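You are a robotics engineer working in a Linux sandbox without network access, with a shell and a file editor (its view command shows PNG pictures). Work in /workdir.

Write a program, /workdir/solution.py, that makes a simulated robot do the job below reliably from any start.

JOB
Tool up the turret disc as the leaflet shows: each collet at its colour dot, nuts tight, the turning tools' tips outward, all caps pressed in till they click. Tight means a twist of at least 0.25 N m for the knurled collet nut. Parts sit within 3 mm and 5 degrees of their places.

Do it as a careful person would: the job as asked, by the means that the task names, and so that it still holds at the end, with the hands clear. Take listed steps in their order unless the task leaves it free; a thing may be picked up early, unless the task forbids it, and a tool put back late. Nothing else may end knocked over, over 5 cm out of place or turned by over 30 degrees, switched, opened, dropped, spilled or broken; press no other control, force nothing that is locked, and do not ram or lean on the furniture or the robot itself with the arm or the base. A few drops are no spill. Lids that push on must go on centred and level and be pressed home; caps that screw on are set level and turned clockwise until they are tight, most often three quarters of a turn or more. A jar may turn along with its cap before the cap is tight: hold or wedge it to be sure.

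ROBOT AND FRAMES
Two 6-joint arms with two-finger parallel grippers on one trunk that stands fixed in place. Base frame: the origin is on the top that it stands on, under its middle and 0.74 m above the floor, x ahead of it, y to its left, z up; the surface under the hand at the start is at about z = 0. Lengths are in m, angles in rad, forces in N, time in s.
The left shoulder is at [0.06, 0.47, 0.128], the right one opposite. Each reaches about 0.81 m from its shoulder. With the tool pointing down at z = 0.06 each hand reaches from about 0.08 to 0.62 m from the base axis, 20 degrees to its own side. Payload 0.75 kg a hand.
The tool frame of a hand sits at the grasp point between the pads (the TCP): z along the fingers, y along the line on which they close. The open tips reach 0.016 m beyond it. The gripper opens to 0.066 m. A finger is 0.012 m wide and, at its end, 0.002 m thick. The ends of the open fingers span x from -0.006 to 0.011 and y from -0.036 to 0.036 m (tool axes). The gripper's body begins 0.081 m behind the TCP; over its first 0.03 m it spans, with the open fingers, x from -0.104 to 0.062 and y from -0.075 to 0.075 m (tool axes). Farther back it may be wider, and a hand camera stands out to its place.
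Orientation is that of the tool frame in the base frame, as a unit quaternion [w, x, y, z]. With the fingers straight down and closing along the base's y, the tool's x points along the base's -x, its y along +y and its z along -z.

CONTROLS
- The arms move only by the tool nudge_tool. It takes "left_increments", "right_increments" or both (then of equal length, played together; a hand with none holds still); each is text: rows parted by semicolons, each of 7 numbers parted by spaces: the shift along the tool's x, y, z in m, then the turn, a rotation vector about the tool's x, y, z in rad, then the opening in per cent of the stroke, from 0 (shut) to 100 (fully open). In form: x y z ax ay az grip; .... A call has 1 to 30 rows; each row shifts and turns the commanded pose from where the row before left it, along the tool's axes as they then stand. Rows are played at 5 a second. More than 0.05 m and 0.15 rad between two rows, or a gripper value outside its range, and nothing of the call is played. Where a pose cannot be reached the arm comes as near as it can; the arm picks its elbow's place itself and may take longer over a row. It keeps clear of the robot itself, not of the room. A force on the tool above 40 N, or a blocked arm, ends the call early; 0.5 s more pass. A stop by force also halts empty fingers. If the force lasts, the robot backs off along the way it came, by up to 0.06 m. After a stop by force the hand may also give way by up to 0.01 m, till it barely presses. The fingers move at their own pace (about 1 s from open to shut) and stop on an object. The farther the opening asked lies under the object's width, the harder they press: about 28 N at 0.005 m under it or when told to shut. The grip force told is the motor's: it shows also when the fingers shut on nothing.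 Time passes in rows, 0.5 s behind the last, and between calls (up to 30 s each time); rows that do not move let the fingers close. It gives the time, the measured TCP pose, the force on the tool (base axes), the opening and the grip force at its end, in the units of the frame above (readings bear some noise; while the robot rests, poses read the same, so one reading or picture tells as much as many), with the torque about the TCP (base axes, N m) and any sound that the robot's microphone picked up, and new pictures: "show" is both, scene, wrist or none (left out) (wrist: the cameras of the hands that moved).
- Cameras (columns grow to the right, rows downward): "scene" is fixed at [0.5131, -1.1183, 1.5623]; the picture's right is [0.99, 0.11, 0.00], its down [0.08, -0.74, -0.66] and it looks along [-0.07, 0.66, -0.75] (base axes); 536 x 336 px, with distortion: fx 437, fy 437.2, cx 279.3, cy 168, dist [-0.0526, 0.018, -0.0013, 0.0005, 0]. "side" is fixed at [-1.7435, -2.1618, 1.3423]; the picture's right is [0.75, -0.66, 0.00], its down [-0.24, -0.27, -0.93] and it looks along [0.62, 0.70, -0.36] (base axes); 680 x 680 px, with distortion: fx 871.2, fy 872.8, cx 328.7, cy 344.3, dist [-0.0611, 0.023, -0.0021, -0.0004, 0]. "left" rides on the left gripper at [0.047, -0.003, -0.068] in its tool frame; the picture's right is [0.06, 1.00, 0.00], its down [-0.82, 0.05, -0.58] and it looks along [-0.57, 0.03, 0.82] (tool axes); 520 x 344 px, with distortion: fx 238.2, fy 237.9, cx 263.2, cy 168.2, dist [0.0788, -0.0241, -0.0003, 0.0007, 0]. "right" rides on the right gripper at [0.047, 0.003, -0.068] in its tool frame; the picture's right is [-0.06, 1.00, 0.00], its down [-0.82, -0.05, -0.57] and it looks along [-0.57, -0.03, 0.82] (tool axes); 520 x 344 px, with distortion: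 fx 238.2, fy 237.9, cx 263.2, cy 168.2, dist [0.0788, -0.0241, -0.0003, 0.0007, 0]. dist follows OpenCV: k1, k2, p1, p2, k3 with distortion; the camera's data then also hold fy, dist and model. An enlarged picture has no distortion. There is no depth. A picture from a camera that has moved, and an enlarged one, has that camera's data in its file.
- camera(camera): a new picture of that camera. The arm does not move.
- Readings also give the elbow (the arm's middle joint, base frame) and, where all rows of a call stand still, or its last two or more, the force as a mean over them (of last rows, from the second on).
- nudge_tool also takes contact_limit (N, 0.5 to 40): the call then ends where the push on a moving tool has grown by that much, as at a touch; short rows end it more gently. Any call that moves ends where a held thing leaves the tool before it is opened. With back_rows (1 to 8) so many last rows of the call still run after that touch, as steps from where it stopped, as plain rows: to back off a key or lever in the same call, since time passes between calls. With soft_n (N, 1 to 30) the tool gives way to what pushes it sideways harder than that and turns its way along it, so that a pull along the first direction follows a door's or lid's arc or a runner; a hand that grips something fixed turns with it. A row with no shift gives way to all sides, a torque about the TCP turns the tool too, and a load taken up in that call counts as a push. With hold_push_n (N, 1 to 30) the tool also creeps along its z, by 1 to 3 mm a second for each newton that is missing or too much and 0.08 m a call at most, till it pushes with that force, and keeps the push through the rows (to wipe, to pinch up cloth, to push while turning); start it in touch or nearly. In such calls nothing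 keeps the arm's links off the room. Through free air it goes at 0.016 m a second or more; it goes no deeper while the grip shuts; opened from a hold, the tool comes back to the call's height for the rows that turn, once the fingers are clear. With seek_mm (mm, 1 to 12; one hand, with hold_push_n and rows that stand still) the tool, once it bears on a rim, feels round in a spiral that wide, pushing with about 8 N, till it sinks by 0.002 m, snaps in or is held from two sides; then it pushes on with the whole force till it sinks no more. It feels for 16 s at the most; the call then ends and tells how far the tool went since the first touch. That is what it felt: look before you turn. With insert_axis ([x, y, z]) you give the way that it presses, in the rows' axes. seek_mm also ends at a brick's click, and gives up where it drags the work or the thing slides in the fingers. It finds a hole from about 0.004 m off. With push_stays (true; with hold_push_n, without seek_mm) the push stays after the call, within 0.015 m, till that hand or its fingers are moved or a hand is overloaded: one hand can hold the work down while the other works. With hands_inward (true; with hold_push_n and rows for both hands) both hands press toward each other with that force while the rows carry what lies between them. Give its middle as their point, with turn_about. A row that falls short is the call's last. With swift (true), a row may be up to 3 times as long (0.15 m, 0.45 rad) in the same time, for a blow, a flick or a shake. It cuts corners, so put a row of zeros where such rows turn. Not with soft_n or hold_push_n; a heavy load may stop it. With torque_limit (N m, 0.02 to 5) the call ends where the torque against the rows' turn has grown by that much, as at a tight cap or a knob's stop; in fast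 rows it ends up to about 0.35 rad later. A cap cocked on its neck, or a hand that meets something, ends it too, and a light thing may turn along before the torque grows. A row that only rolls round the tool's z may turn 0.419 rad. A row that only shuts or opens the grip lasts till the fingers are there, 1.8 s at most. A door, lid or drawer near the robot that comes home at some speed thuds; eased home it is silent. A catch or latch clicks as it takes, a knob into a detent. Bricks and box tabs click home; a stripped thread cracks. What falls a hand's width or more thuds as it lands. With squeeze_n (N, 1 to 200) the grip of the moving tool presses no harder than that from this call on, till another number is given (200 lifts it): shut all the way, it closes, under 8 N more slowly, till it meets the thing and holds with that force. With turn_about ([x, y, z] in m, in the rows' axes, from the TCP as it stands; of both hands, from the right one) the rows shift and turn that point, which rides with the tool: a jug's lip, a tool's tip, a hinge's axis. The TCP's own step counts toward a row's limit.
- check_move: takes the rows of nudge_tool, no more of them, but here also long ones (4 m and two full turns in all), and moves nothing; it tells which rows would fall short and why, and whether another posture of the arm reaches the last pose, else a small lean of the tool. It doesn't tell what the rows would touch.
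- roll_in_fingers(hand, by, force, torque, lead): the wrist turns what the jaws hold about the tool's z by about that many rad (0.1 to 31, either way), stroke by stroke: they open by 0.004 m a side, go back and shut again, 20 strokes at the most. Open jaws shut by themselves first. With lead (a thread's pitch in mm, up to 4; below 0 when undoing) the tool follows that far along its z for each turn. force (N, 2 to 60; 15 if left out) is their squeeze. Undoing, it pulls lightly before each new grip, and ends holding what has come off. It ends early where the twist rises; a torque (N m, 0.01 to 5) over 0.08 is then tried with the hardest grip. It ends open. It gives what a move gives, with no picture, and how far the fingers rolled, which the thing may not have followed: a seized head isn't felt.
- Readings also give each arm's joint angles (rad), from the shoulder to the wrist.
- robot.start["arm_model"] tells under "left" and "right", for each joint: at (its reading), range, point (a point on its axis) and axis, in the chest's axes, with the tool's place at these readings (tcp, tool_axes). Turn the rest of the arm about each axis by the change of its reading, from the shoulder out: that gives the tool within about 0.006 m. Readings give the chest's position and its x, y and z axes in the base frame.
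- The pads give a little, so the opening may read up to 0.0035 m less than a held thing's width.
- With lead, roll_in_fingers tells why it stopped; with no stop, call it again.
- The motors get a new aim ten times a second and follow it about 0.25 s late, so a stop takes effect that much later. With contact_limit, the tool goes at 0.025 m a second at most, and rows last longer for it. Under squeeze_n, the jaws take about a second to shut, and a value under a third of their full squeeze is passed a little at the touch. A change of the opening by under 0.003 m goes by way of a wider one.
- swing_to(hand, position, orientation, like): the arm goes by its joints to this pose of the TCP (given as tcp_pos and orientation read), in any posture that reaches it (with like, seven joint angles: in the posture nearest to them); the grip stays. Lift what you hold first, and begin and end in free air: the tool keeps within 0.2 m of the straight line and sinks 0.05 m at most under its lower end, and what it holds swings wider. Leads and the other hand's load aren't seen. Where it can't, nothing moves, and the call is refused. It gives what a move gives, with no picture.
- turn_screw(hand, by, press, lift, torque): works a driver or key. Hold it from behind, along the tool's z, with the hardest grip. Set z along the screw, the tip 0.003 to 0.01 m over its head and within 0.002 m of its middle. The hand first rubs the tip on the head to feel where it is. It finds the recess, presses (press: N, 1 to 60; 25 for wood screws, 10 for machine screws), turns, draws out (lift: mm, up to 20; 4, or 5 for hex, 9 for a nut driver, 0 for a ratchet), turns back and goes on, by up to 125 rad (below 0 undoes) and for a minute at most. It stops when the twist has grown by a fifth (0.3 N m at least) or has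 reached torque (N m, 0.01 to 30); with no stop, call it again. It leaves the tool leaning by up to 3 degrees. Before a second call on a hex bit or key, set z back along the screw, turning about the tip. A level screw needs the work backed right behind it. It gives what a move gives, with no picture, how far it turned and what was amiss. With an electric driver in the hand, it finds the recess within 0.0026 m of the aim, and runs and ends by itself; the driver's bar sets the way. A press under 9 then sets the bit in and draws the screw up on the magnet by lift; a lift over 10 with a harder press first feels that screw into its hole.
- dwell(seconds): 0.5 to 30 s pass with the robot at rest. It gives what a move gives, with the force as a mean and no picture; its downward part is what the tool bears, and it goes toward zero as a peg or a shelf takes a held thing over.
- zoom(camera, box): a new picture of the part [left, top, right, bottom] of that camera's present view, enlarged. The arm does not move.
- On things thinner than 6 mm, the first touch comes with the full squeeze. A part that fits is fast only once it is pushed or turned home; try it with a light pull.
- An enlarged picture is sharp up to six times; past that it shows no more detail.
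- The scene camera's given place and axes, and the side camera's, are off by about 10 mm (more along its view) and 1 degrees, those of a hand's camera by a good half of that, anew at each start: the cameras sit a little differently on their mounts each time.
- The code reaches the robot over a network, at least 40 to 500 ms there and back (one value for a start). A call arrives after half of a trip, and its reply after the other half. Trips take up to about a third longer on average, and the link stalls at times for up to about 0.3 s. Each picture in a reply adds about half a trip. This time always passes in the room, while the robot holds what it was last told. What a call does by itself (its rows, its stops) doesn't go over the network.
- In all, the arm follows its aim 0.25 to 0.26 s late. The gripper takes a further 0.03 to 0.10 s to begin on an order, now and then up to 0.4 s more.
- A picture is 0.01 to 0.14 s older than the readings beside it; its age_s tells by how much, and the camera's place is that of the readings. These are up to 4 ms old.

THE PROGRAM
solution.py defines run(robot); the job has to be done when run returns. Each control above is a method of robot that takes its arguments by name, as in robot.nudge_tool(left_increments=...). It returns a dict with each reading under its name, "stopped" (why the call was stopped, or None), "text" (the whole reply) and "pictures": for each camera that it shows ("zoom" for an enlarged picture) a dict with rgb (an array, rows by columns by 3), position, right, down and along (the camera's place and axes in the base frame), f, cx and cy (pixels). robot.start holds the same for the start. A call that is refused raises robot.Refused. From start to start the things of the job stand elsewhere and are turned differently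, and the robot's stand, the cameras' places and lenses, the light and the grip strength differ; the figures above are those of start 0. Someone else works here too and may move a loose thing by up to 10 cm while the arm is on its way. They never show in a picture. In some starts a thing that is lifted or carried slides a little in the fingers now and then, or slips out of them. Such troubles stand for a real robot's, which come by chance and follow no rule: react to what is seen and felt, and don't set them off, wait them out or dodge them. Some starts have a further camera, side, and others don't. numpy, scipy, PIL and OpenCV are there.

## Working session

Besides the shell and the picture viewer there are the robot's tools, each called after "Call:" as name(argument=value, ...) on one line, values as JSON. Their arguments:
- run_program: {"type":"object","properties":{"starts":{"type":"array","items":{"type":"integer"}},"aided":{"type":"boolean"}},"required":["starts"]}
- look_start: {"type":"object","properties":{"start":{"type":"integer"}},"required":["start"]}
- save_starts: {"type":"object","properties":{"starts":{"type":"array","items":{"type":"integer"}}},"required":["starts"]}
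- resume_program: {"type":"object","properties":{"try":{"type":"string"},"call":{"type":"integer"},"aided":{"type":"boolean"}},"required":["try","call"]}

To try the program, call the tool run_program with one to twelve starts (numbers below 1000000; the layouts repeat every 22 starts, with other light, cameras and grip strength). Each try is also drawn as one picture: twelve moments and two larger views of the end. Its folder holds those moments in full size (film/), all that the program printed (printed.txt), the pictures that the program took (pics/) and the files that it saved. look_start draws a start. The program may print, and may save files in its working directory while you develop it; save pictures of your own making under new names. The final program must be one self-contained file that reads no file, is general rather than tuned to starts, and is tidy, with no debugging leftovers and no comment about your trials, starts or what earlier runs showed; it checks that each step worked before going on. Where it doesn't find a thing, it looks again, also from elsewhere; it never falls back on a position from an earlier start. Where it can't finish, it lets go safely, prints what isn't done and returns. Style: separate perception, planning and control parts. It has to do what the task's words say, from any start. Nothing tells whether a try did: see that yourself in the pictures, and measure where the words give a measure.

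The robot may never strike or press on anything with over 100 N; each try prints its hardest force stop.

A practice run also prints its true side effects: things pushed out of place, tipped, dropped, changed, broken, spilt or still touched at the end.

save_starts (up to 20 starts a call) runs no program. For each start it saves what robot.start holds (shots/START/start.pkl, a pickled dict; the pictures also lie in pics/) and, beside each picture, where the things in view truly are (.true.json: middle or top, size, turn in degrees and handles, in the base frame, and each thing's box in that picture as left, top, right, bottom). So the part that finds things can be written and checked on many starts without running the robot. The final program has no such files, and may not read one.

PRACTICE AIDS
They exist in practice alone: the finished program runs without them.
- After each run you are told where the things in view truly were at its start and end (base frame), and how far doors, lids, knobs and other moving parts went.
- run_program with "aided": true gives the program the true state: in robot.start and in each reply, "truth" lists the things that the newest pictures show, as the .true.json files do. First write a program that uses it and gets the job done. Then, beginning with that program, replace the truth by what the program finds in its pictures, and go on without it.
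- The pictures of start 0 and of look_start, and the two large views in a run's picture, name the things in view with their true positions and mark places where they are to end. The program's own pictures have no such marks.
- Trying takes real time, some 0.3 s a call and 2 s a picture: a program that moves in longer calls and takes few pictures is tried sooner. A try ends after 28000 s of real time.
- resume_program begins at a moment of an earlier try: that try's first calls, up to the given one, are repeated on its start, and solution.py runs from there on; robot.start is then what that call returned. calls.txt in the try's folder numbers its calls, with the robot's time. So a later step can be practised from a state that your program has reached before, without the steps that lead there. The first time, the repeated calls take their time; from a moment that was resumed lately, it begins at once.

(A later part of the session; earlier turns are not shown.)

```bash
cd /workdir && cat src/p_arm.py src/o_strokes.py
```

```text
# =============================================================================
# Control: one arm
# =============================================================================

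class Trouble(Exception):
    """A step did not go as it should; spot is where things may no longer be as they were seen."""

    def __init__(self, message, spot=None):
        super().__init__(message)
        self.spot = spot


class GiveUp(Exception):
    """The job cannot be finished."""


def rows_through(poses):
    """Steps along the tool's own axes that lead through the poses, none of them too long for a row."""
    steps = []
    for a, b in zip(poses, poses[1:]):
        whole = untwist(inverse(a) @ b)
        count = math.ceil(max(np.linalg.norm(whole[:3]) / 0.048, np.linalg.norm(whole[3:]) / 0.145, 1))
        steps += [untwist(inverse(blend(a, b, k / count)) @ blend(a, b, (k + 1) / count)) for k in range(count)]
    return steps


class Link:
    """The robot, and its latest reply."""

    def __init__(self, robot):
        self.robot = robot
        self.reply = robot.start
        self.snaps = 0

    def call(self, control, **arguments):
        try:
            reply = getattr(self.robot, control)(**arguments)
        except self.robot.Refused as refusal:
            raise Trouble(f"{control} was refused: {refusal}") from refusal
        self.reply = {**self.reply, **reply}
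        self.snaps += "snap" in str(reply.get("heard"))
        return reply


class Arm:
    # How far each joint trails its command before friction lets it move.
    PLAY = np.array([2.4, 12, 9, 2.2, 3.8, 2.4]) * 1e-3
    STROKE = 66.0

    def __init__(self, link, side):
        self.link, self.side = link, side
        self.chain = Chain(link.reply, side)
        self.command = self.joints   # the joint angles that the motors aim at, less the arm's sag
        self.opening = self.STROKE
        self.lens = HandView(link.reply["pictures"][side], self.chain, link.reply)
        self.held = None    # the thing in the fingers
        self.grasp = None   # how it was meant to be held
        self.grip = None    # its pose in the tool's frame

    @property
    def reading(self):
        return self.chain.read_tool(self.link.reply)

    @property
    def joints(self):
        return self.chain.joints_for(self.reading)

    @property
    def tool(self):
        """Where the tool truly is."""
        return self.chain.true_tool(self.reading, self.joints)

    @property
    def idle_command(self):
        """The command, as far as the joints' play accounts for it."""
        return self.joints + np.clip(self.command - self.joints, -self.PLAY, self.PLAY)

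    @property
    def push(self):
        """How much farther than that the command lies beyond the tool."""
        return (self.chain.links(self.command)[2] - self.chain.links(self.idle_command)[2])[:3, 3]

    @property
    def gap(self):
        return self.link.reply[self.side + "_finger_gap"] / MM

    @property
    def force(self):
        return np.array(self.link.reply[self.side + "_wrist_force"])

    def moving_bodies(self):
        hand = (hand_shape(round(self.gap)), np.eye(4))
        return [hand, (self.held.shape, self.grip)] if self.held else [hand]

    def send(self, steps, **options):
        """Play steps of the tool, each along its own axes; returns the last reply."""
        opening = min(100.0, 100 * self.opening / self.STROKE)
        rows = [" ".join(f"{value:.6f}" for value in (*step, opening)) for step in steps]
        for first in range(0, len(rows), 30):
            last = first + 30 >= len(rows)
            arguments = {**options, "show": options.get("show", "none") if last else "none"}
            reply = self.link.call("nudge_tool", **{self.side + "_increments": ";".join(rows[first:first + 30])}, **arguments)
            if reply["stopped"]:
                self.command = self.joints
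                break
        if self.held:
            self.held.frame = self.tool @ self.grip
            if self.gap < self.grasp.width - 6 or "left the tool" in (reply["stopped"] or ""):
                thing, self.held = self.held, None
                thing.frame = shift(z=-thing.frame[2, 3]) @ thing.frame
                raise Trouble(f"the {thing.kind.name} slipped from the {self.side} hand", thing.middle)
        return reply

    def rest(self, rows=1, **options):
        return self.send([np.zeros(6)] * rows, **options)

    def set_opening(self, opening, **options):
        self.opening = opening
        return self.rest(**options)

    def move(self, waypoints, straight=False, speed=0.2, near=False, **options):
        """Go through true tool poses, by straight lines or by the joints, allowing for the joints' play.

        What the arm falls short by is put down to its sag, unless it is near things that it may touch.
        """
        chain = self.chain
        before, lead, steps = self.joints, self.idle_command - self.joints, []
        for waypoint in waypoints:
            goal = chain.joints_for(chain.reading_for(waypoint))
            way = np.sign(goal - before) * (np.abs(goal - before) > 0.12 * self.PLAY)
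            needed = np.clip(0.4 * np.abs(goal - before), 0.3 * self.PLAY, self.PLAY)
            lead = np.where(way != 0, way * np.maximum(way * lead, needed), lead)
            steps += self.steps_between(self.command, before + lead, goal + lead, straight, speed)
            if waypoint is not waypoints[-1]:
                steps.append(np.zeros(6))
            before, self.command = goal, goal + lead
        reply = self.send(steps, **options)
        if not near:
            self.command = self.idle_command
        return reply

    def steps_between(self, command, a, b, straight, speed):
        """Rows that take the command, which is now near the joint angles a, from there to b."""
        start, end = self.chain.links(a)[2], self.chain.links(b)[2]
        turning = max(0.55 * np.abs(b - a).max(), np.linalg.norm(rotvec(start[:3, :3].T @ end[:3, :3])))
        count = max(1, math.ceil(turning / 0.089), math.ceil(np.linalg.norm((end - start)[:3, 3]) / speed * 5))
        times = np.linspace(0, 1, count + 1)[1:]
        shares = times - 0.6 * np.sin(2 * math.pi * times) / (2 * math.pi)
        poses = [blend(start, end, share) if straight else self.chain.links(a + (b - a) * share)[2] for share in shares]
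        return rows_through([self.chain.links(command)[2]] + poses)

    def steer(self, motion):
        """Move the command by a motion given in the base frame; returns whether nothing stopped the arm."""
        command = self.chain.links(self.command)[2]
        self.command = self.chain.joints_for(motion @ command)
        return not self.send(rows_through([command, motion @ command]))["stopped"]

    def nudge(self, offset):
        return self.steer(shift(*offset))

    def relax(self):
        """Take off whatever push the arm exerts."""
        if np.linalg.norm(self.push) > 1.5 * MM:
            self.nudge(-self.push)

    def glide(self, target, way, point=(0, 0, 0), step=0.012, give=5 * MM, within=np.inf):
        """Go along a line till a point that rides with the tool is level with its place in the target pose.

        Each step also mends the point's error across the line, and the last steps are short till that is
        within the given distance; with None, the tool is left to follow whatever guides it. Returns False,
        with the push taken off, where something holds the tool back by more than give.
        """
        error = apply(target, point) - apply(self.tool, point)
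        patience = math.ceil(error @ way / step) + 8
        for count in range(patience + 12):
            short = error @ way
            if short < 0.5 * MM:
                break
            across, advance = (error - way * short) * (within is not None), min(step, short + 0.5 * MM)
            if within and np.linalg.norm(across) > within and count < patience:
                advance = np.clip(short - 5 * MM, 0.5 * MM, step)
            if count == 0 and within and not self.is_heading(target, way):
                free = not self.move([shift(*way * (advance - short)) @ target], straight=True, speed=0.07, near=True)["stopped"]
            else:
                free = self.nudge(across + way * advance)
            error = apply(target, point) - apply(self.tool, point)
            if not free or self.push @ way > give:
                self.relax()
                break
        return error @ way < 2.5 * MM

    def is_heading(self, target, way):
        """Whether the tool is turned as in the target pose, with the joints' play taken up along the way."""
        lead = (self.chain.links(self.command)[2] - self.reading)[:3, 3]
        return lead @ way > MM and np.linalg.norm(rotvec(target[:3, :3].T @ self.tool[:3, :3])) < 1.2 * DEG

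    def view(self):
        reply = self.link.call("camera", camera=self.side)
        return HandView(reply["pictures"][self.side], self.chain, self.link.reply)

    def zoom(self, points, most=6.0):
        """An enlarged view that holds the points."""
        pixels = self.lens.project(apply(inverse(self.tool @ self.chain.true_mount()), points))
        reply = self.link.call("zoom", camera=self.side, box=self.lens.box_round(pixels, most))
        return HandView(reply["pictures"]["zoom"], self.chain, self.link.reply)


class Crew:
    """Both arms, moving among the things of the world and keeping out of each other's way."""

    def __init__(self, robot):
        self.link = Link(robot)
        self.arms = [Arm(self.link, side) for side in ("left", "right")]
        self.world = World([arm.chain for arm in self.arms])
        self.lowest = VANTAGE_HEIGHT - 0.035   # travel stays this high till the table's things are known

    def other(self, arm):
        return self.arms[1 - self.arms.index(arm)]

    def arm_for(self, hold):
        return next(arm for arm in self.arms if arm.chain is hold.chain)

    def travel(self, arm, goal):
        """Move an arm to a pose, round the things and the other hand."""
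        other = self.other(arm)
        bodies = self.world.bodies(arm.held) + [(hand_shape(round(other.gap)), other.tool)]
        path = plan_path(arm.chain, Obstacles(bodies), arm.moving_bodies(), arm.tool, goal, self.lowest)
        if path is None:
            raise Trouble(f"the {arm.side} arm has no clear way")
        reply = arm.move(path)
        if reply["stopped"]:
            raise Trouble(f"the {arm.side} arm was stopped on its way: {reply['stopped']}", arm.tool[:3, 3])

    def park(self, arm):
        if np.linalg.norm(arm.tool[:3, 3] - vantage(arm.chain, 0.2)[:3, 3]) > 0.03:
            self.travel(arm, vantage(arm.chain, 0.2))

    def go(self, arm, goal):
        """Move an arm to a pose, with the other one out of the way."""
        other = self.other(arm)
        if (other.tool[1, 3] - goal[1, 3]) * np.sign(other.chain.shoulder[1]) < 0.4 or abs(other.tool[1, 3]) < 0.3:
            self.park(other)
        self.travel(arm, goal)
# =============================================================================
# Planning: turning a nut
# =============================================================================

STROKE_STEP = 15 * DEG


def plan_stroke(chains, obstacles, frame):
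    """The best chain, and its run of tool poses clockwise round a seated nut; (None, None) if no hand gets at it."""
    best = (np.inf, None, None)
    for pitch, chain in itertools.product(sorted(range(-35, 36, 5), key=abs), chains):
        if 0.08 * abs(pitch) > best[0]:
            break
        grasp = pitched(17 * MM, 0, pitch * DEG, 7 * MM) @ shift(2 * MM)
        tools = np.array([frame @ turn(UP, -k * STROKE_STEP) @ grasp for k in range(24)])
        costs = np.maximum(chain.strain(tools), chain.strain(tools @ shift(z=-BACK_OFF * 0.7)))
        for k in np.flatnonzero(np.isfinite(costs)):
            room = obstacles.clearance_along(hand_at(NUT_OPENING), way_in(tools[k]))
            costs[k] += 1.5 * ramp(room, 8 * MM, 2 * MM) if room > 2 * MM else np.inf
        joints = chain.joints_for(tools)
        for first, count in itertools.product(range(24), range(3, 16)):
            run = np.arange(first, first + count) % 24
            cost = 0.08 * abs(pitch) + costs[run].max() + 12 / (count - 1)
            if cost < best[0] and np.abs(np.diff(joints[run], axis=0)).max() < 0.45:
                best = (cost, chain, tools[run])
    return best[1:]
```

```bash
cd /workdir && cat src/q_scout.py src/r_handling.py
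```

```text
# =============================================================================
# Control: looking about
# =============================================================================

class Scout:
    """Takes the hands' cameras round the table and keeps the world up to date."""

    def __init__(self, crew):
        self.crew, self.world = crew, crew.world
        self.eyes = []   # where the present search has looked from

    def tour(self, arm, places, stops, *apart_from):
        """Bring an arm to one good viewpoint after another; yields its lookout at each."""
        lookout = Lookout(arm.lens, places, self.world.bodies(*apart_from), self.eyes)
        for _ in range(stops):
            tool = lookout.next(arm.tool)
            if tool is None:
                return
            self.crew.go(arm, tool)
            if arm.opening < arm.STROKE:
                arm.set_opening(arm.STROKE)
            yield lookout

    def share(self, spots):
        """For each empty hand, the spots that lie nearer to it than to another."""
        arms = [arm for arm in self.crew.arms if not arm.held]
        nearest = np.argmin([np.linalg.norm(spots - arm.chain.shoulder, axis=1) for arm in arms], axis=0)
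        return [(arm, nearest == i) for i, arm in enumerate(arms) if (nearest == i).any()]

    def sweep(self, stops, near=None, within=None):
        """Wide views that cover the table as far as the arms reach, or a part of it."""
        spots = self.world.grid[::8, ::8][self.world.on_table[::8, ::8]]
        spots = spots[np.linalg.norm(spots - near * (1, 1, 0), axis=1) < within] if near is not None else spots
        spots = spots + UP * (self.world.ground(spots) + 0.02)[:, None]
        views = []
        for arm, mine in self.share(spots):
            mine &= np.linalg.norm(spots - arm.chain.shoulder, axis=1) < 0.7
            if mine.any():
                for lookout in self.tour(arm, spots[mine, None], stops):
                    views.append(arm.view())
                    if lookout.wanted.max() < 0.15:
                        break
        return views

    def close_ups(self, spots, radius=0.045, *apart_from):
        """Enlarged views of each spot, from two sides at least."""
        spots, views = np.array(spots), []
        for arm, mine in self.share(spots):
            places = np.array([ring_round(spot, radius) for spot in spots[mine]])
            counts = np.zeros(len(places))
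            for lookout in self.tour(arm, places, 2 + len(places), *apart_from):
                due = (lookout.seen > 0.2 * lookout.seen.max()) & (counts < 2)
                while due.any():
                    views.append(arm.zoom(places[np.argmax(due * lookout.seen)], 3.5))
                    shown = views[-1].shows(views[-1].pixels(places.reshape(-1, 3))).reshape(len(places), -1).all(axis=1)
                    shown[np.argmax(due * lookout.seen)] = True
                    counts += shown & due
                    due &= ~shown
                lookout.wanted = (counts < 2) / (1 + 0.5 * counts)
        return views

    def calibrate(self):
        """Sweep the table, and learn the arms' errors from the disc; returns the views."""
        survey = Survey(self.world, [arm.chain for arm in self.crew.arms])
        for arm in self.crew.arms:
            arm.move([shift(z=VANTAGE_HEIGHT - arm.tool[2, 3]) @ arm.tool], straight=True)
        views = self.sweep(12)
        for arm in self.crew.arms:
            survey.learn_camera([view for view in views if view.chain is arm.chain])
        survey.find_disc(views)
        if survey.disc is None:
            views += self.sweep(20)
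            survey.find_disc(views)
        if survey.disc is None:
            raise Trouble("the disc was not found")
        for arm in self.crew.arms:
            arm.lens.relocate()
            views += [arm.view() for _ in self.tour(arm, [ring_round(survey.disc.frame[:3, 3] + UP * 0.02, 0.06)], 6)]
        if not survey.find_disc(views):
            raise Trouble("the disc was not seen by both hands")
        survey.refine(views)
        return views

    def survey(self):
        """Find everything that the job needs, and what stands in its way."""
        views = self.calibrate()
        self.world.find_table(views)
        self.take_stock(views)
        self.hunt(PARTS, 1)

    def missing(self, kinds):
        return list((Counter(kinds) - Counter(thing.kind for thing in self.world.things)).elements())

    def hunt(self, kinds, rounds):
        """Search the whole table, from new viewpoints each round, while one of these things is lacking."""
        for _ in range(rounds):
            if self.missing(kinds):
                self.take_stock(self.sweep(14))

    def look_again(self, spot):
        """Forget the loose things round a spot, and find them anew."""
        held = [arm.held for arm in self.crew.arms]
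        stale = [thing for thing in self.world.things if thing.kind in (*PARTS, PLATE, RACK) and not thing.fitted
                 and thing not in held and np.linalg.norm((thing.middle - spot)[:2]) < 0.11 + thing.shape.radius]
        stale += [thing for thing in self.world.things if self.world.rack_round(thing.frame) in stale and thing not in held]
        views = self.sweep(6, spot, 0.22)
        self.world.things = [thing for thing in self.world.things if thing not in stale]
        self.take_stock(views, spot, 0.35)

    def take_stock(self, views, near=None, within=None):
        """Find whatever the world lacks, starting from these wide views."""
        for kind in self.missing([LEAFLET, PLATE, RACK]):
            if not Search(self.world, views).find([kind])[0]:
                views += self.sweep(8)
                Search(self.world, views).find([kind])
        self.crew.lowest = TRAVEL_HEIGHT
        for rack in self.world.all_of(RACK):
            if self.missing(RACKED) and (near is None or np.linalg.norm(rack.middle - near) < within):
                close = self.close_ups(apply(rack.frame, [(0, y, 0.015) for y in (-0.07, 0, 0.07)]), 0.055)
                Search(self.world, close).find_racked(self.missing(RACKED), rack)
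                views += close
        if self.missing(PARTS):
            views += self.find(self.missing(PARTS), views, near, within)
        self.eyes = self.eyes + [view.frame[:3, 3] for view in views] if self.missing(PARTS) else []

    def find(self, kinds, views, near=None, within=None):
        """Search wide views for things, and enter those that close-ups bear out; returns the close-ups."""
        sighted, doubtful = Search(self.world, views).find(kinds, near, within)
        spots = [thing.middle for thing in sighted]
        for _, kind, frame in doubtful:
            spot = apply(frame, kind.shape.middle)
            if len(spots) < len(kinds) + 1 and all(np.linalg.norm(spot - other) > 0.03 for other in spots):
                spots.append(spot)
        close = self.close_ups(spots, 0.045, *sighted) if spots else []
        self.world.things = [thing for thing in self.world.things if thing not in sighted]
        if close:
            Search(self.world, close).find(kinds, near, within)
        return close
# =============================================================================
# Control: taking, passing on and letting go
# =============================================================================

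class Handler:
    PRESENT = 0.33

    def __init__(self, crew):
        self.crew, self.world = crew, crew.world

    def pick(self, thing, hold):
        """Take a thing from where it rests and lift it clear, unless it turns out to need another grasp."""
        arm = self.crew.arm_for(hold)
        thing.frame, arm.opening = hold.frame, hold.opening
        self.crew.go(arm, hold.tool @ shift(z=-BACK_OFF))
        self.confirm(arm, thing)
        if np.abs(apply(thing.frame, thing.shape.corners) - apply(hold.frame, thing.shape.corners)).max() > 7 * MM:
            return
        obstacles = Obstacles(self.world.bodies(thing))
        rise = next((z for z in (0.04, 0.06) if obstacles.clearance(thing.shape, shift(z=z) @ thing.frame) > 4 * MM), 0.08)
        self.grab(arm, thing, hold.grasp)
        self.take_up(arm, thing, hold.grasp)
        if not arm.glide(shift(z=rise) @ arm.tool, UP, step=0.014, give=0.02):
            raise Trouble(f"the {thing.kind.name} does not come up")

    def confirm(self, arm, thing):
        view = arm.zoom(apply(thing.frame, thing.shape.middle + 1.3 * (thing.shape.corners - thing.shape.middle)), 4)
        score, frame = sight_resting(self.world, view, thing)
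        if score < self.PRESENT:
            raise Trouble(f"the {thing.kind.name} is not where it was seen", thing.middle)
        thing.frame = frame

    def grab(self, arm, thing, grasp):
        """Bring the open fingers round a thing and shut them."""
        tool = thing.frame @ grasp.frame
        arm.move([tool @ shift(z=-0.026)], straight=True, speed=0.1)
        if not arm.glide(tool @ shift(z=-MM), tool[:3, 2], PAD[:3, 3], step=8 * MM, give=7 * MM, within=1.2 * MM):
            raise Trouble(f"something keeps the {arm.side} hand from the {thing.kind.name}", thing.middle)
        arm.set_opening(0)
        if not -4 < arm.gap - grasp.width < 2:
            raise Trouble(f"the fingers shut to {arm.gap:.0f} mm on the {thing.kind.name}", thing.middle)

    @staticmethod
    def take_up(arm, thing, grasp):
        arm.held, arm.grasp = thing, grasp._replace(held=True)
        arm.grip = between_fingers(inverse(arm.tool) @ thing.frame, grasp)

    def check_grip(self, arm):
        """Look how the held part sits in the fingers."""
        thing = arm.held
        view = arm.zoom(apply(thing.frame, thing.shape.corners), 4)
        fit = sight_held(view, arm.tool, thing.shape, between_fingers(arm.grip, arm.grasp))
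        arm.grip, thing.frame = inverse(arm.tool) @ fit.frame, fit.frame

    @staticmethod
    def let_go(arm, opening, back_off=True):
        """Open the fingers and draw the hand back."""
        arm.held = None
        arm.set_opening(opening)
        if back_off:
            tool = arm.tool
            arm.glide(tool @ shift(z=-0.03), -tool[:3, 2], step=0.016, give=0.02)
            arm.move([tool @ shift(z=-BACK_OFF)], straight=True, speed=0.12)

    def draw_clear(self, arm):
        """Take a hand that is among the things, or at the other hand, out the way it came."""
        other = self.crew.other(arm)
        bodies = self.world.bodies(arm.held) + ([] if arm.held else [(hand_shape(round(other.gap)), other.tool)])
        cramped = Obstacles(bodies).clearance_along(arm.moving_bodies(), [arm.tool]) < 0.015
        if arm.held and cramped:
            arm.glide(shift(z=0.04) @ arm.tool, UP, give=0.03)
        elif not arm.held and (cramped or arm.opening == 0):
            self.let_go(arm, arm.opening or min(arm.STROKE, arm.gap + 12), cramped)

    def set_down(self, hold):
        """Put the held part on the table."""
        arm = self.crew.arm_for(hold)
        self.crew.go(arm, shift(z=0.03) @ hold.frame @ inverse(arm.grip))
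        self.check_grip(arm)
        tool, thing = hold.frame @ inverse(arm.grip), arm.held
        arm.glide(shift(z=5 * MM) @ tool, -UP)
        arm.glide(shift(z=-4 * MM) @ tool, -UP, step=4 * MM, give=4 * MM, within=None)
        arm.relax()
        if arm.tool[2, 3] > tool[2, 3] + 5 * MM:
            raise Trouble(f"something lies where the {thing.kind.name} was to be put down", thing.middle)
        thing.frame = shift(*(thing.frame - hold.frame)[:2, 3]) @ hold.frame
        self.let_go(arm, hold.opening)

    def hand_over(self, giving, taking):
        """Pass the held part to the other hand."""
        giver, taker = self.crew.arm_for(giving), self.crew.arm_for(taking)
        thing = giver.held
        self.crew.go(giver, giving.tool)
        self.check_grip(giver)
        taker.opening = taking.opening
        self.crew.travel(taker, thing.frame @ taking.grasp.frame @ shift(z=-BACK_OFF))
        view = taker.zoom(apply(thing.frame, thing.shape.corners), 4)
        thing.frame = sight_offered(view, thing, giver.moving_bodies()[0][0], giver.tool).frame
        self.grab(taker, thing, taking.grasp)
        self.take_up(taker, thing, taking.grasp)
        self.let_go(giver, giving.opening)
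        self.crew.park(giver)
```

```bash
cd /workdir && cat src/c_view.py src/e_fitting.py src/j_tracking.py src/g_world.py
```

```text
# =============================================================================
# Perception: pictures and edge fitting
# =============================================================================

COLOURS = ["table", "grey", "white", "steel", "black", "red", "orange", "yellow", "gold", "green", "blue"]
TABLE_COLOUR = np.array([70, 112, 113], np.float32)


class View:
    """A picture with its lens; frame is the camera's pose (right, down, along)."""

    def __init__(self, picture):
        self.rgb = np.ascontiguousarray(picture["rgb"], np.uint8)
        self.height, self.width = self.rgb.shape[:2]
        self.focal = np.array([picture["f"], picture.get("fy", picture["f"])], float)
        self.centre = np.array([picture["cx"], picture["cy"]], float)
        self.dist = np.array(picture.get("dist", np.zeros(5)), float)
        axes = np.column_stack([picture["right"], picture["down"], picture["along"]])
        self.frame = pose(picture["position"], Rotation.from_matrix(axes).as_matrix())
        self.blocked = np.zeros((self.height, self.width), bool)
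        self.gains = np.ones(3, np.float32)

    @cached_property
    def tones(self):
        return cv2.GaussianBlur(np.log(self.rgb.astype(np.float32) + 25), (0, 0), 0.7)

    def project(self, points):
        """Pixels of points that are given in the camera's frame."""
        xy = points[..., :2] / np.maximum(points[..., 2:], 1e-3)
        x, y = xy[..., 0], xy[..., 1]
        k1, k2, p1, p2, _ = self.dist
        r2 = np.minimum(x * x + y * y, 2.5)
        scale = 1 + k1 * r2 + k2 * r2 * r2
        bent = np.stack([x * scale + 2 * p1 * x * y + p2 * (r2 + 2 * x * x),
                         y * scale + 2 * p2 * x * y + p1 * (r2 + 2 * y * y)], axis=-1)
        return bent * self.focal + self.centre

    def pixels(self, points):
        return self.project(apply(inverse(self.frame), points))

    def rays(self, pixels):
        """Directions in the camera's frame, scaled to unit depth."""
        lens = np.array([[self.focal[0], 0, self.centre[0]], [0, self.focal[1], self.centre[1]], [0, 0, 1]])
        xy = cv2.undistortPoints(np.asarray(pixels, float).reshape(-1, 1, 2), lens, self.dist)[:, 0]
        return np.column_stack([xy, np.ones(len(xy))])

    def on_level(self, pixels, z):
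        """Where the rays through the pixels meet the level plane at height z."""
        rays = self.rays(pixels) @ self.frame[:3, :3].T
        eye = self.frame[:3, 3]
        return eye + rays * ((z - eye[2]) / np.minimum(rays[:, 2], -1e-3))[:, None]

    def shows(self, pixels, border=2):
        u, v = np.rint(np.clip(pixels, -1e4, 1e4)).astype(int).T
        inside = (u >= border) & (v >= border) & (u < self.width - border) & (v < self.height - border)
        return inside & ~self.blocked[np.clip(v, 0, self.height - 1), np.clip(u, 0, self.width - 1)]

    @cached_property
    def grain(self):
        """The edge strength that plain surfaces show."""
        steps = np.linalg.norm(self.tones[::3, 2:] - self.tones[::3, :-2], axis=2)[~self.blocked[::3, 1:-1]] / 2
        return max(0.008, 1.3 * np.median(steps))

    def edge_profiles(self, pixels, normals, reach):
        """Edge strength along each normal, from -reach to reach pixels."""
        steps = np.arange(-reach - 1, reach + 2)[None, :, None]
        total = 0
        for aside in (-1.2, 0, 1.2):
            spots = pixels[:, None] + steps * normals[:, None] + aside * (normals[:, ::-1] * (1, -1))[:, None]
            total = total + cv2.remap(self.tones, spots.astype(np.float32), None, cv2.INTER_LINEAR,
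                                      borderMode=cv2.BORDER_REPLICATE)
        return np.linalg.norm(total[:, 2:] - total[:, :-2], axis=2) / 6

    @cached_property
    def edge_maps(self):
        """For each of eight directions, how surely an edge runs that way near each pixel."""
        smooth = cv2.GaussianBlur(self.tones, (0, 0), 0.7)
        blur = max(1.0, self.focal[0] / 300)
        dx, dy = cv2.Sobel(smooth, -1, 1, 0) / 8, cv2.Sobel(smooth, -1, 0, 1) / 8
        xx, yy, xy = (dx * dx).sum(2), (dy * dy).sum(2), (dx * dy).sum(2)
        strength = np.sqrt(xx + yy)
        direction = 0.5 * np.arctan2(2 * xy, xx - yy)
        floor = 1.3 * self.grain
        quality = np.clip((strength - floor) / (strength + floor), 0, 1) * ~self.blocked
        return np.array([cv2.GaussianBlur(quality * np.cos(direction - k * math.pi / 8) ** 8, (0, 0), blur) * blur ** 0.7
                         for k in range(8)], np.float32)

    def box_round(self, pixels, most_zoom):
        """A part of the picture, of its own proportions, that holds the pixels."""
        size = np.array([self.width, self.height])
        low, high = pixels.min(axis=0) - 4, pixels.max(axis=0) + 4
        span = size * np.clip(((high - low) / size).max(), 1 / most_zoom, 1)
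        corner = np.clip((low + high - span) / 2, 0, size - span)
        return [int(value) for value in (*corner, *(corner + span))]

    def silhouette(self, solid, frame, floor):
        """Corner pixels of the area that a solid covers above a level, or None if it is out of sight."""
        spots = apply(frame, solid.skin)
        spots = apply(inverse(self.frame), spots[spots[:, 2] > floor])
        spots = spots[np.abs(spots[:, :2]).max(axis=1) < 3 * spots[:, 2]]
        return cv2.convexHull(np.rint(self.project(spots)).astype(np.int32)) if len(spots) > 2 else None

    def paint(self, bodies, floor=-np.inf):
        """A picture of the colour numbers that these (shape, pose) would show; 0 where there is none."""
        canvas = np.zeros((self.height, self.width), np.uint8)
        for shape, frame in bodies:
            eye = apply(inverse(frame), self.frame[:3, 3])
            for solid in sorted(shape.solids, key=lambda s: -(s.normals @ eye - s.offsets).max()):
                corners = self.silhouette(solid, frame, floor)
                if corners is not None:
                    cv2.fillConvexPoly(canvas, corners, COLOURS.index(solid.colour))
        return canvas

    def table_colour(self):
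        hue, saturation, value = cv2.split(cv2.cvtColor(self.rgb, cv2.COLOR_RGB2HSV))
        return self.rgb[(abs(hue - 90.0) < 12) & (saturation > 60) & (value > 50) & ~self.blocked]

    @cached_property
    def colours(self):
        """For each colour's name, the pixels that may be of that colour."""
        rgb = cv2.GaussianBlur(self.rgb, (0, 0), 0.7) * self.gains
        hsv = cv2.cvtColor(np.clip(rgb, 0, 255).astype(np.uint8), cv2.COLOR_RGB2HSV)
        hue, saturation, value = cv2.split(hsv)
        table = (hue > 80) & (hue < 99) & (saturation > 62) & (value > 38)
        pale = saturation < 62
        yellow = (hue > 16) & (hue < 36) & (saturation > 110) & (value > 45)
        return {"table": table, "yellow": yellow, "gold": yellow,
                "red": ((hue < 6) | (hue > 172)) & (saturation > 110) & (value > 60),
                "orange": (hue >= 6) & (hue <= 16) & (saturation > 140) & (value > 80),
                "green": (hue > 54) & (hue < 78) & (saturation > 95) & (value > 45),
                "blue": (hue > 101) & (hue < 125) & (saturation > 105) & (value > 55),
                "black": ~table & (value < 92) & ((saturation < 105) | (value < 45)),
                "white": pale & (value > 125), "grey": pale & (value > 55), "steel": pale & (value > 55)}


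class HandView(View):
    """A hand camera's picture, placed by the arm's calibration, with the fingers masked out."""

    def __init__(self, picture, chain, reply):
        super().__init__(picture)
        self.chain = chain
        self.read_frame = self.frame
        self.joints = chain.read_joints(reply)
        self.gap = reply[chain.side + "_finger_gap"]
        self.relocate()

    def relocate(self):
        self.frame = self.chain.true_camera(self.read_frame, self.joints)
        self.gains = self.chain.camera_gains
        fingers = self.paint([(finger_shape(round(self.gap / MM, 1)), self.frame @ inverse(self.chain.true_mount()))])
        margin = int(self.focal[0] / (110 if self.chain.calibrated else 22))
        self.blocked = cv2.dilate(fingers, np.ones((2 * margin + 1, 2 * margin + 1))) > 0
        self.__dict__.pop("colours", None)


def outline_in(view, shape, in_camera, others=()):
    """The shape's visible edge points with their pixels, picture normals and weights.

    others lists (shape, pose in the camera) of things that may stand in the way.
    """
    points, tangents, weights = shape.seen_from(inverse(in_camera)[:3, 3])
    spots = apply(in_camera, points)
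    pixels = view.project(spots)
    steps = view.project(apply(in_camera, points + tangents * 1e-4)) - pixels
    keep = view.shows(pixels) & (spots[:, 2] > 0.01)
    middle = apply(in_camera, shape.middle)
    for other, frame in others:
        centre = apply(frame, other.middle)
        nearest = middle * np.clip(centre @ middle / (middle @ middle), 0, 1)
        if np.linalg.norm(centre - nearest) < other.radius + shape.radius:
            back = inverse(frame)
            keep[keep] = ~other.hides(apply(back, spots[keep]), back[:3, 3])
    return points[keep], pixels[keep], unit(steps[keep, ::-1] * (1, -1)), weights[keep]


def match_edges(view, shape, in_camera, reach, others=()):
    """For each visible edge point, the picture's best edge within reach pixels.

    Returns the points, their normals, the matched pixels, the matches' weights
    and the points' own weights.
    """
    points, pixels, normals, weights = outline_in(view, shape, in_camera, others)
    if not len(points):
        return points, normals, pixels, weights, weights
    reach = max(2, int(round(reach)))
    strength = view.edge_profiles(pixels, normals, reach + 1)
    left, middle, right = strength[:, :-2], strength[:, 1:-1], strength[:, 2:]
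    offsets = np.arange(-reach, reach + 1)
    quality = np.clip((middle - view.grain) / (middle + view.grain), 0, 1) * ((middle >= left) & (middle > right))
    best = np.argmax(quality * np.exp(-0.5 * (offsets / (0.7 * reach)) ** 2), axis=1)
    pick = np.arange(len(points)), best
    fine = 0.5 * (left - right)[pick] / np.minimum((left - 2 * middle + right)[pick], -1e-6)
    found = pixels + normals * (offsets[best] + np.clip(fine, -0.5, 0.5))[:, None]
    return points, normals, found, weights * quality[pick] * view.shows(found), weights
class Fit:
    """A pose found from pictures: how well the edges bear it out, and how well it is pinned down."""

    def __init__(self, frame, support, seen, information):
        self.frame = frame
        self.support = support           # share of the visible edges that were found
        self.seen = seen                 # how many edge points were in view
        self.information = information   # on a twist in the body's own frame


def fit_pose(shape, frame, views, reaches, spread, axes=np.eye(3), others=(), prior=None):
    """Refine a pose so that the shape's edges lie on those of the pictures.

    reaches gives each round's search distance in metres. spread is how far the pose may
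    be from the prior, as three shifts of its middle and three turns along the given axes.
    """
    prior = frame if prior is None else prior
    to_hinge = adjoint(inverse(pose(shape.middle, prior[:3, :3].T @ axes)))
    stiffness = to_hinge.T @ np.diag(1 / np.square(spread)) @ to_hinge
    sights = [(view, inverse(view.frame)) for view in views]
    for reach in reaches:
        matches, seen = [], 0.0
        for view, into in sights:
            local = into @ frame
            pixels = max(2.0, reach * view.focal[0] / max(apply(local, shape.middle)[2], 0.03))
            *match, weights = match_edges(view, shape, local, pixels, [(s, into @ f) for s, f in others])
            matches.append((view, into, pixels, *match))
            seen += weights.sum()
        for _ in range(2):
            information, pull, found = np.zeros((6, 6)), np.zeros(6), 0.0
            for view, into, pixels, points, normals, targets, weights in matches:
                local = into @ frame
                spots = apply(local, points)
                misses = ((view.project(spots) - targets) * normals).sum(1)
                slopes = np.column_stack([normals, -(normals * spots[:, :2]).sum(1) / spots[:, 2]])
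                slopes = (slopes * view.focal[0] / spots[:, 2:]) @ local[:3, :3]
                slopes = np.hstack([slopes, np.cross(points, slopes)])
                trust = weights / (1 + (misses / (0.45 * pixels)) ** 2) ** 2
                noise = max(1.5, 0.6 * pixels) ** 2
                information += slopes.T @ (slopes * trust[:, None]) / noise
                pull += slopes.T @ (trust * misses) / noise
                found += trust.sum()
            pull += stiffness @ untwist(inverse(prior) @ frame)
            frame = frame @ twist(-np.linalg.solve(information + stiffness, pull))
    return Fit(frame, found / max(seen, 1e-6), seen, information)
# =============================================================================
# Perception: keeping track of a part in close views
# =============================================================================

def sight_resting(world, view, thing):
    """The (score, pose) of a thing that should still be about where it was."""
    spread = [4 * MM, 4 * MM, 0.4 * MM, 0.5 * DEG, 0.5 * DEG, 5 * DEG]
    search = Search(world, [view], thing)
    guesses = [thing.frame, search.slide(thing.shape, thing.frame, [view], 8 * MM)[1]]
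    return search.judge(thing.kind, guesses, [view], (4, 3, 2, 1, 0.7), spread, known=True)


def between_fingers(grip, grasp):
    """The part's pose in the tool as shut fingers allow it: it can only slide and pivot between them."""
    return twist(untwist(grip @ grasp.frame) * (1, 0, 1, 0, 1, 0)) @ inverse(grasp.frame)


def sight_held(view, tool, shape, grip, others=()):
    """Fit a held part, allowing that it has slid or pivoted between the fingers."""
    def fit(x, z, angle, reaches=(2, 1.4, 1, 0.7, 0.5)):
        slid = shift(x * MM, 0, z * MM) @ PAD @ turn(Y_AXIS, angle * DEG) @ inverse(PAD)
        return fit_pose(shape, tool @ slid @ grip, [view], np.array(reaches) * MM,
                        [1.5 * MM, 0.4 * MM, 1.5 * MM, 0.5 * DEG, 2 * DEG, 0.7 * DEG], tool[:3, :3], others)

    best = max((fit(x, z, 0) for x, z in ((0, 0), (1.5, 0), (-1.5, 0), (0, 2), (0, -2))), key=lambda found: found.support)
    down = -tool[2, [0, 2]]
    far = itertools.product((0, 4, 8, -4), (0, 7, -7, 15, -15, 25, -25)) if best.support < 0.5 else ((4, 0), (8, 0))
    other = max((fit(*down * depth, angle, (3, 2, 1.4, 1, 0.7, 0.5)) for depth, angle in far), key=lambda found: found.support)
    return other if other.support > 1.15 * best.support else best


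def sight_seated(world, views, thing, place, heights):
    """Fit a part that is on its seat's axis, starting from each of some heights above its place; the best (fit, height)."""
    fits = [fit_pose(thing.shape, shift(z=height * MM) @ place, views, np.array([2.5, 2, 1.4, 1, 0.7]) * MM,
                     [0.6 * MM, 0.6 * MM, 1.5 * MM, DEG, DEG, 2 * DEG], others=world.bodies(thing)) for height in heights]
    best = max(fits, key=lambda fit: fit.support * (1.15 if fit is fits[0] else 1))
    return best, (apply(best.frame, thing.shape.middle) - apply(place, thing.shape.middle))[2] / MM


def sight_fixed(world, view, thing, frame):
    """Fit a thing on the disc, or the disc itself, for the small error of the arm's present posture."""
    return fit_pose(thing.shape, frame, [view], np.array([3, 2, 1.5, 1, 0.7]) * MM,
                    [1.5 * MM, 1.5 * MM, MM, 0.25 * DEG, 0.25 * DEG, 0.3 * DEG], others=world.bodies(thing))


def sight_offered(view, thing, hand, tool):
    """Fit a part that the other hand holds out."""
    return fit_pose(thing.shape, thing.frame, [view], np.array([5, 4, 3, 2, 1.4, 1, 0.7]) * MM,
                    [2 * MM] * 3 + [1 * DEG] * 3, others=[(hand, tool)])
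# =============================================================================
# Perception: what is where
# =============================================================================

class Thing:
    def __init__(self, kind, frame):
        self.kind = kind
        self.shape = kind.shape
        self.frame = frame
        self.fitted = False   # whether it is in its place on the disc

    @property
    def middle(self):
        return apply(self.frame, self.shape.middle)


class World:
    CELL = 5 * MM

    def __init__(self, chains):
        self.things = [Thing(MAST, np.eye(4))] + [Thing(ARM_BASE, shift(*chain.shoulder[:2])) for chain in chains]
        self.grid = np.stack(np.meshgrid(np.arange(-0.2, 0.9, self.CELL), np.arange(-0.8, 0.95, self.CELL), [0.0],
                                         indexing="ij"), axis=-1)[:, :, 0]
        self.setbacks = []   # tool poses at which the present step has gone wrong
        self.on_table = (self.grid[..., 0] > -0.06) & (np.abs(self.grid[..., 1] - 0.1) < 0.7)

    def add(self, kind, frame):
        self.things.append(Thing(kind, frame))
        return self.things[-1]

    def all_of(self, kind):
        return [thing for thing in self.things if thing.kind is kind]

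    def bodies(self, *apart_from):
        """(shape, pose) of the things, the large ones first."""
        things = sorted(self.things, key=lambda thing: -thing.shape.radius)
        return [(thing.shape, thing.frame) for thing in things if thing not in apart_from]

    def rack_round(self, frame):
        """The rack, if a thing at this pose stands in one of its holes."""
        for rack in self.all_of(RACK):
            if frame[2, 2] > 0.95 and rack.shape.distance_to(apply(inverse(rack.frame), [frame[:3, 3] + UP * 4 * MM])) < -2 * MM:
                return rack
        return None

    def has_room(self, shape, frame):
        """Whether a shape could be at this pose without lying inside a known thing."""
        core = apply(frame, shape.middle + 0.75 * (np.vstack([shape.corners, shape.middle]) - shape.middle))
        return all(other.distance_to(apply(inverse(place), core)).min() > -2 * MM
                   for other, place in self.bodies(self.rack_round(frame)))

    def ground(self, points):
        """The height of the level surface that a thing would rest on at each point."""
        heights = np.zeros(points.shape[:-1])
        for thing in self.things:
            if thing.kind in (DISC, PLATE, RACK, ARM_BASE):
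                local = apply(inverse(thing.frame), points)[..., :2]
                for solid in thing.shape.solids:
                    walls = np.abs(solid.normals[:, 2]) < 0.5
                    inside = (local @ solid.normals[walls, :2].T < solid.offsets[walls]).all(axis=-1)
                    heights = np.where(inside, np.maximum(heights, solid.corners[:, 2].max() + thing.frame[2, 3]), heights)
        return heights

    def mosaic(self, views, maps, points):
        """The mean of the views' maps at the points, nearer views counting more; NaN marks no evidence."""
        total, weights = np.zeros(points.shape[:2]), np.full(points.shape[:2], 1.0)
        for view, values in zip(views, maps):
            spots = apply(inverse(view.frame), points)
            values = np.where(view.blocked, np.nan, values).astype(np.float32)
            seen = cv2.remap(values, view.project(spots).astype(np.float32), None, cv2.INTER_NEAREST, borderValue=np.nan)
            weight = (np.isfinite(seen) & (spots[..., 2] > 0.03)) * (0.6 / np.linalg.norm(spots, axis=-1)) ** 4
            total += weight * np.nan_to_num(seen)
            weights += weight
        return total / weights

    def find_table(self, views):
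        teal = self.mosaic(views, [view.colours["table"] for view in views], self.grid) > 0.4
        teal = cv2.morphologyEx(teal.astype(np.uint8), cv2.MORPH_OPEN, np.ones((7, 7)))
        self.on_table = cv2.fillConvexPoly(teal.copy(), cv2.convexHull(cv2.findNonZero(teal)), 1) > 0
```

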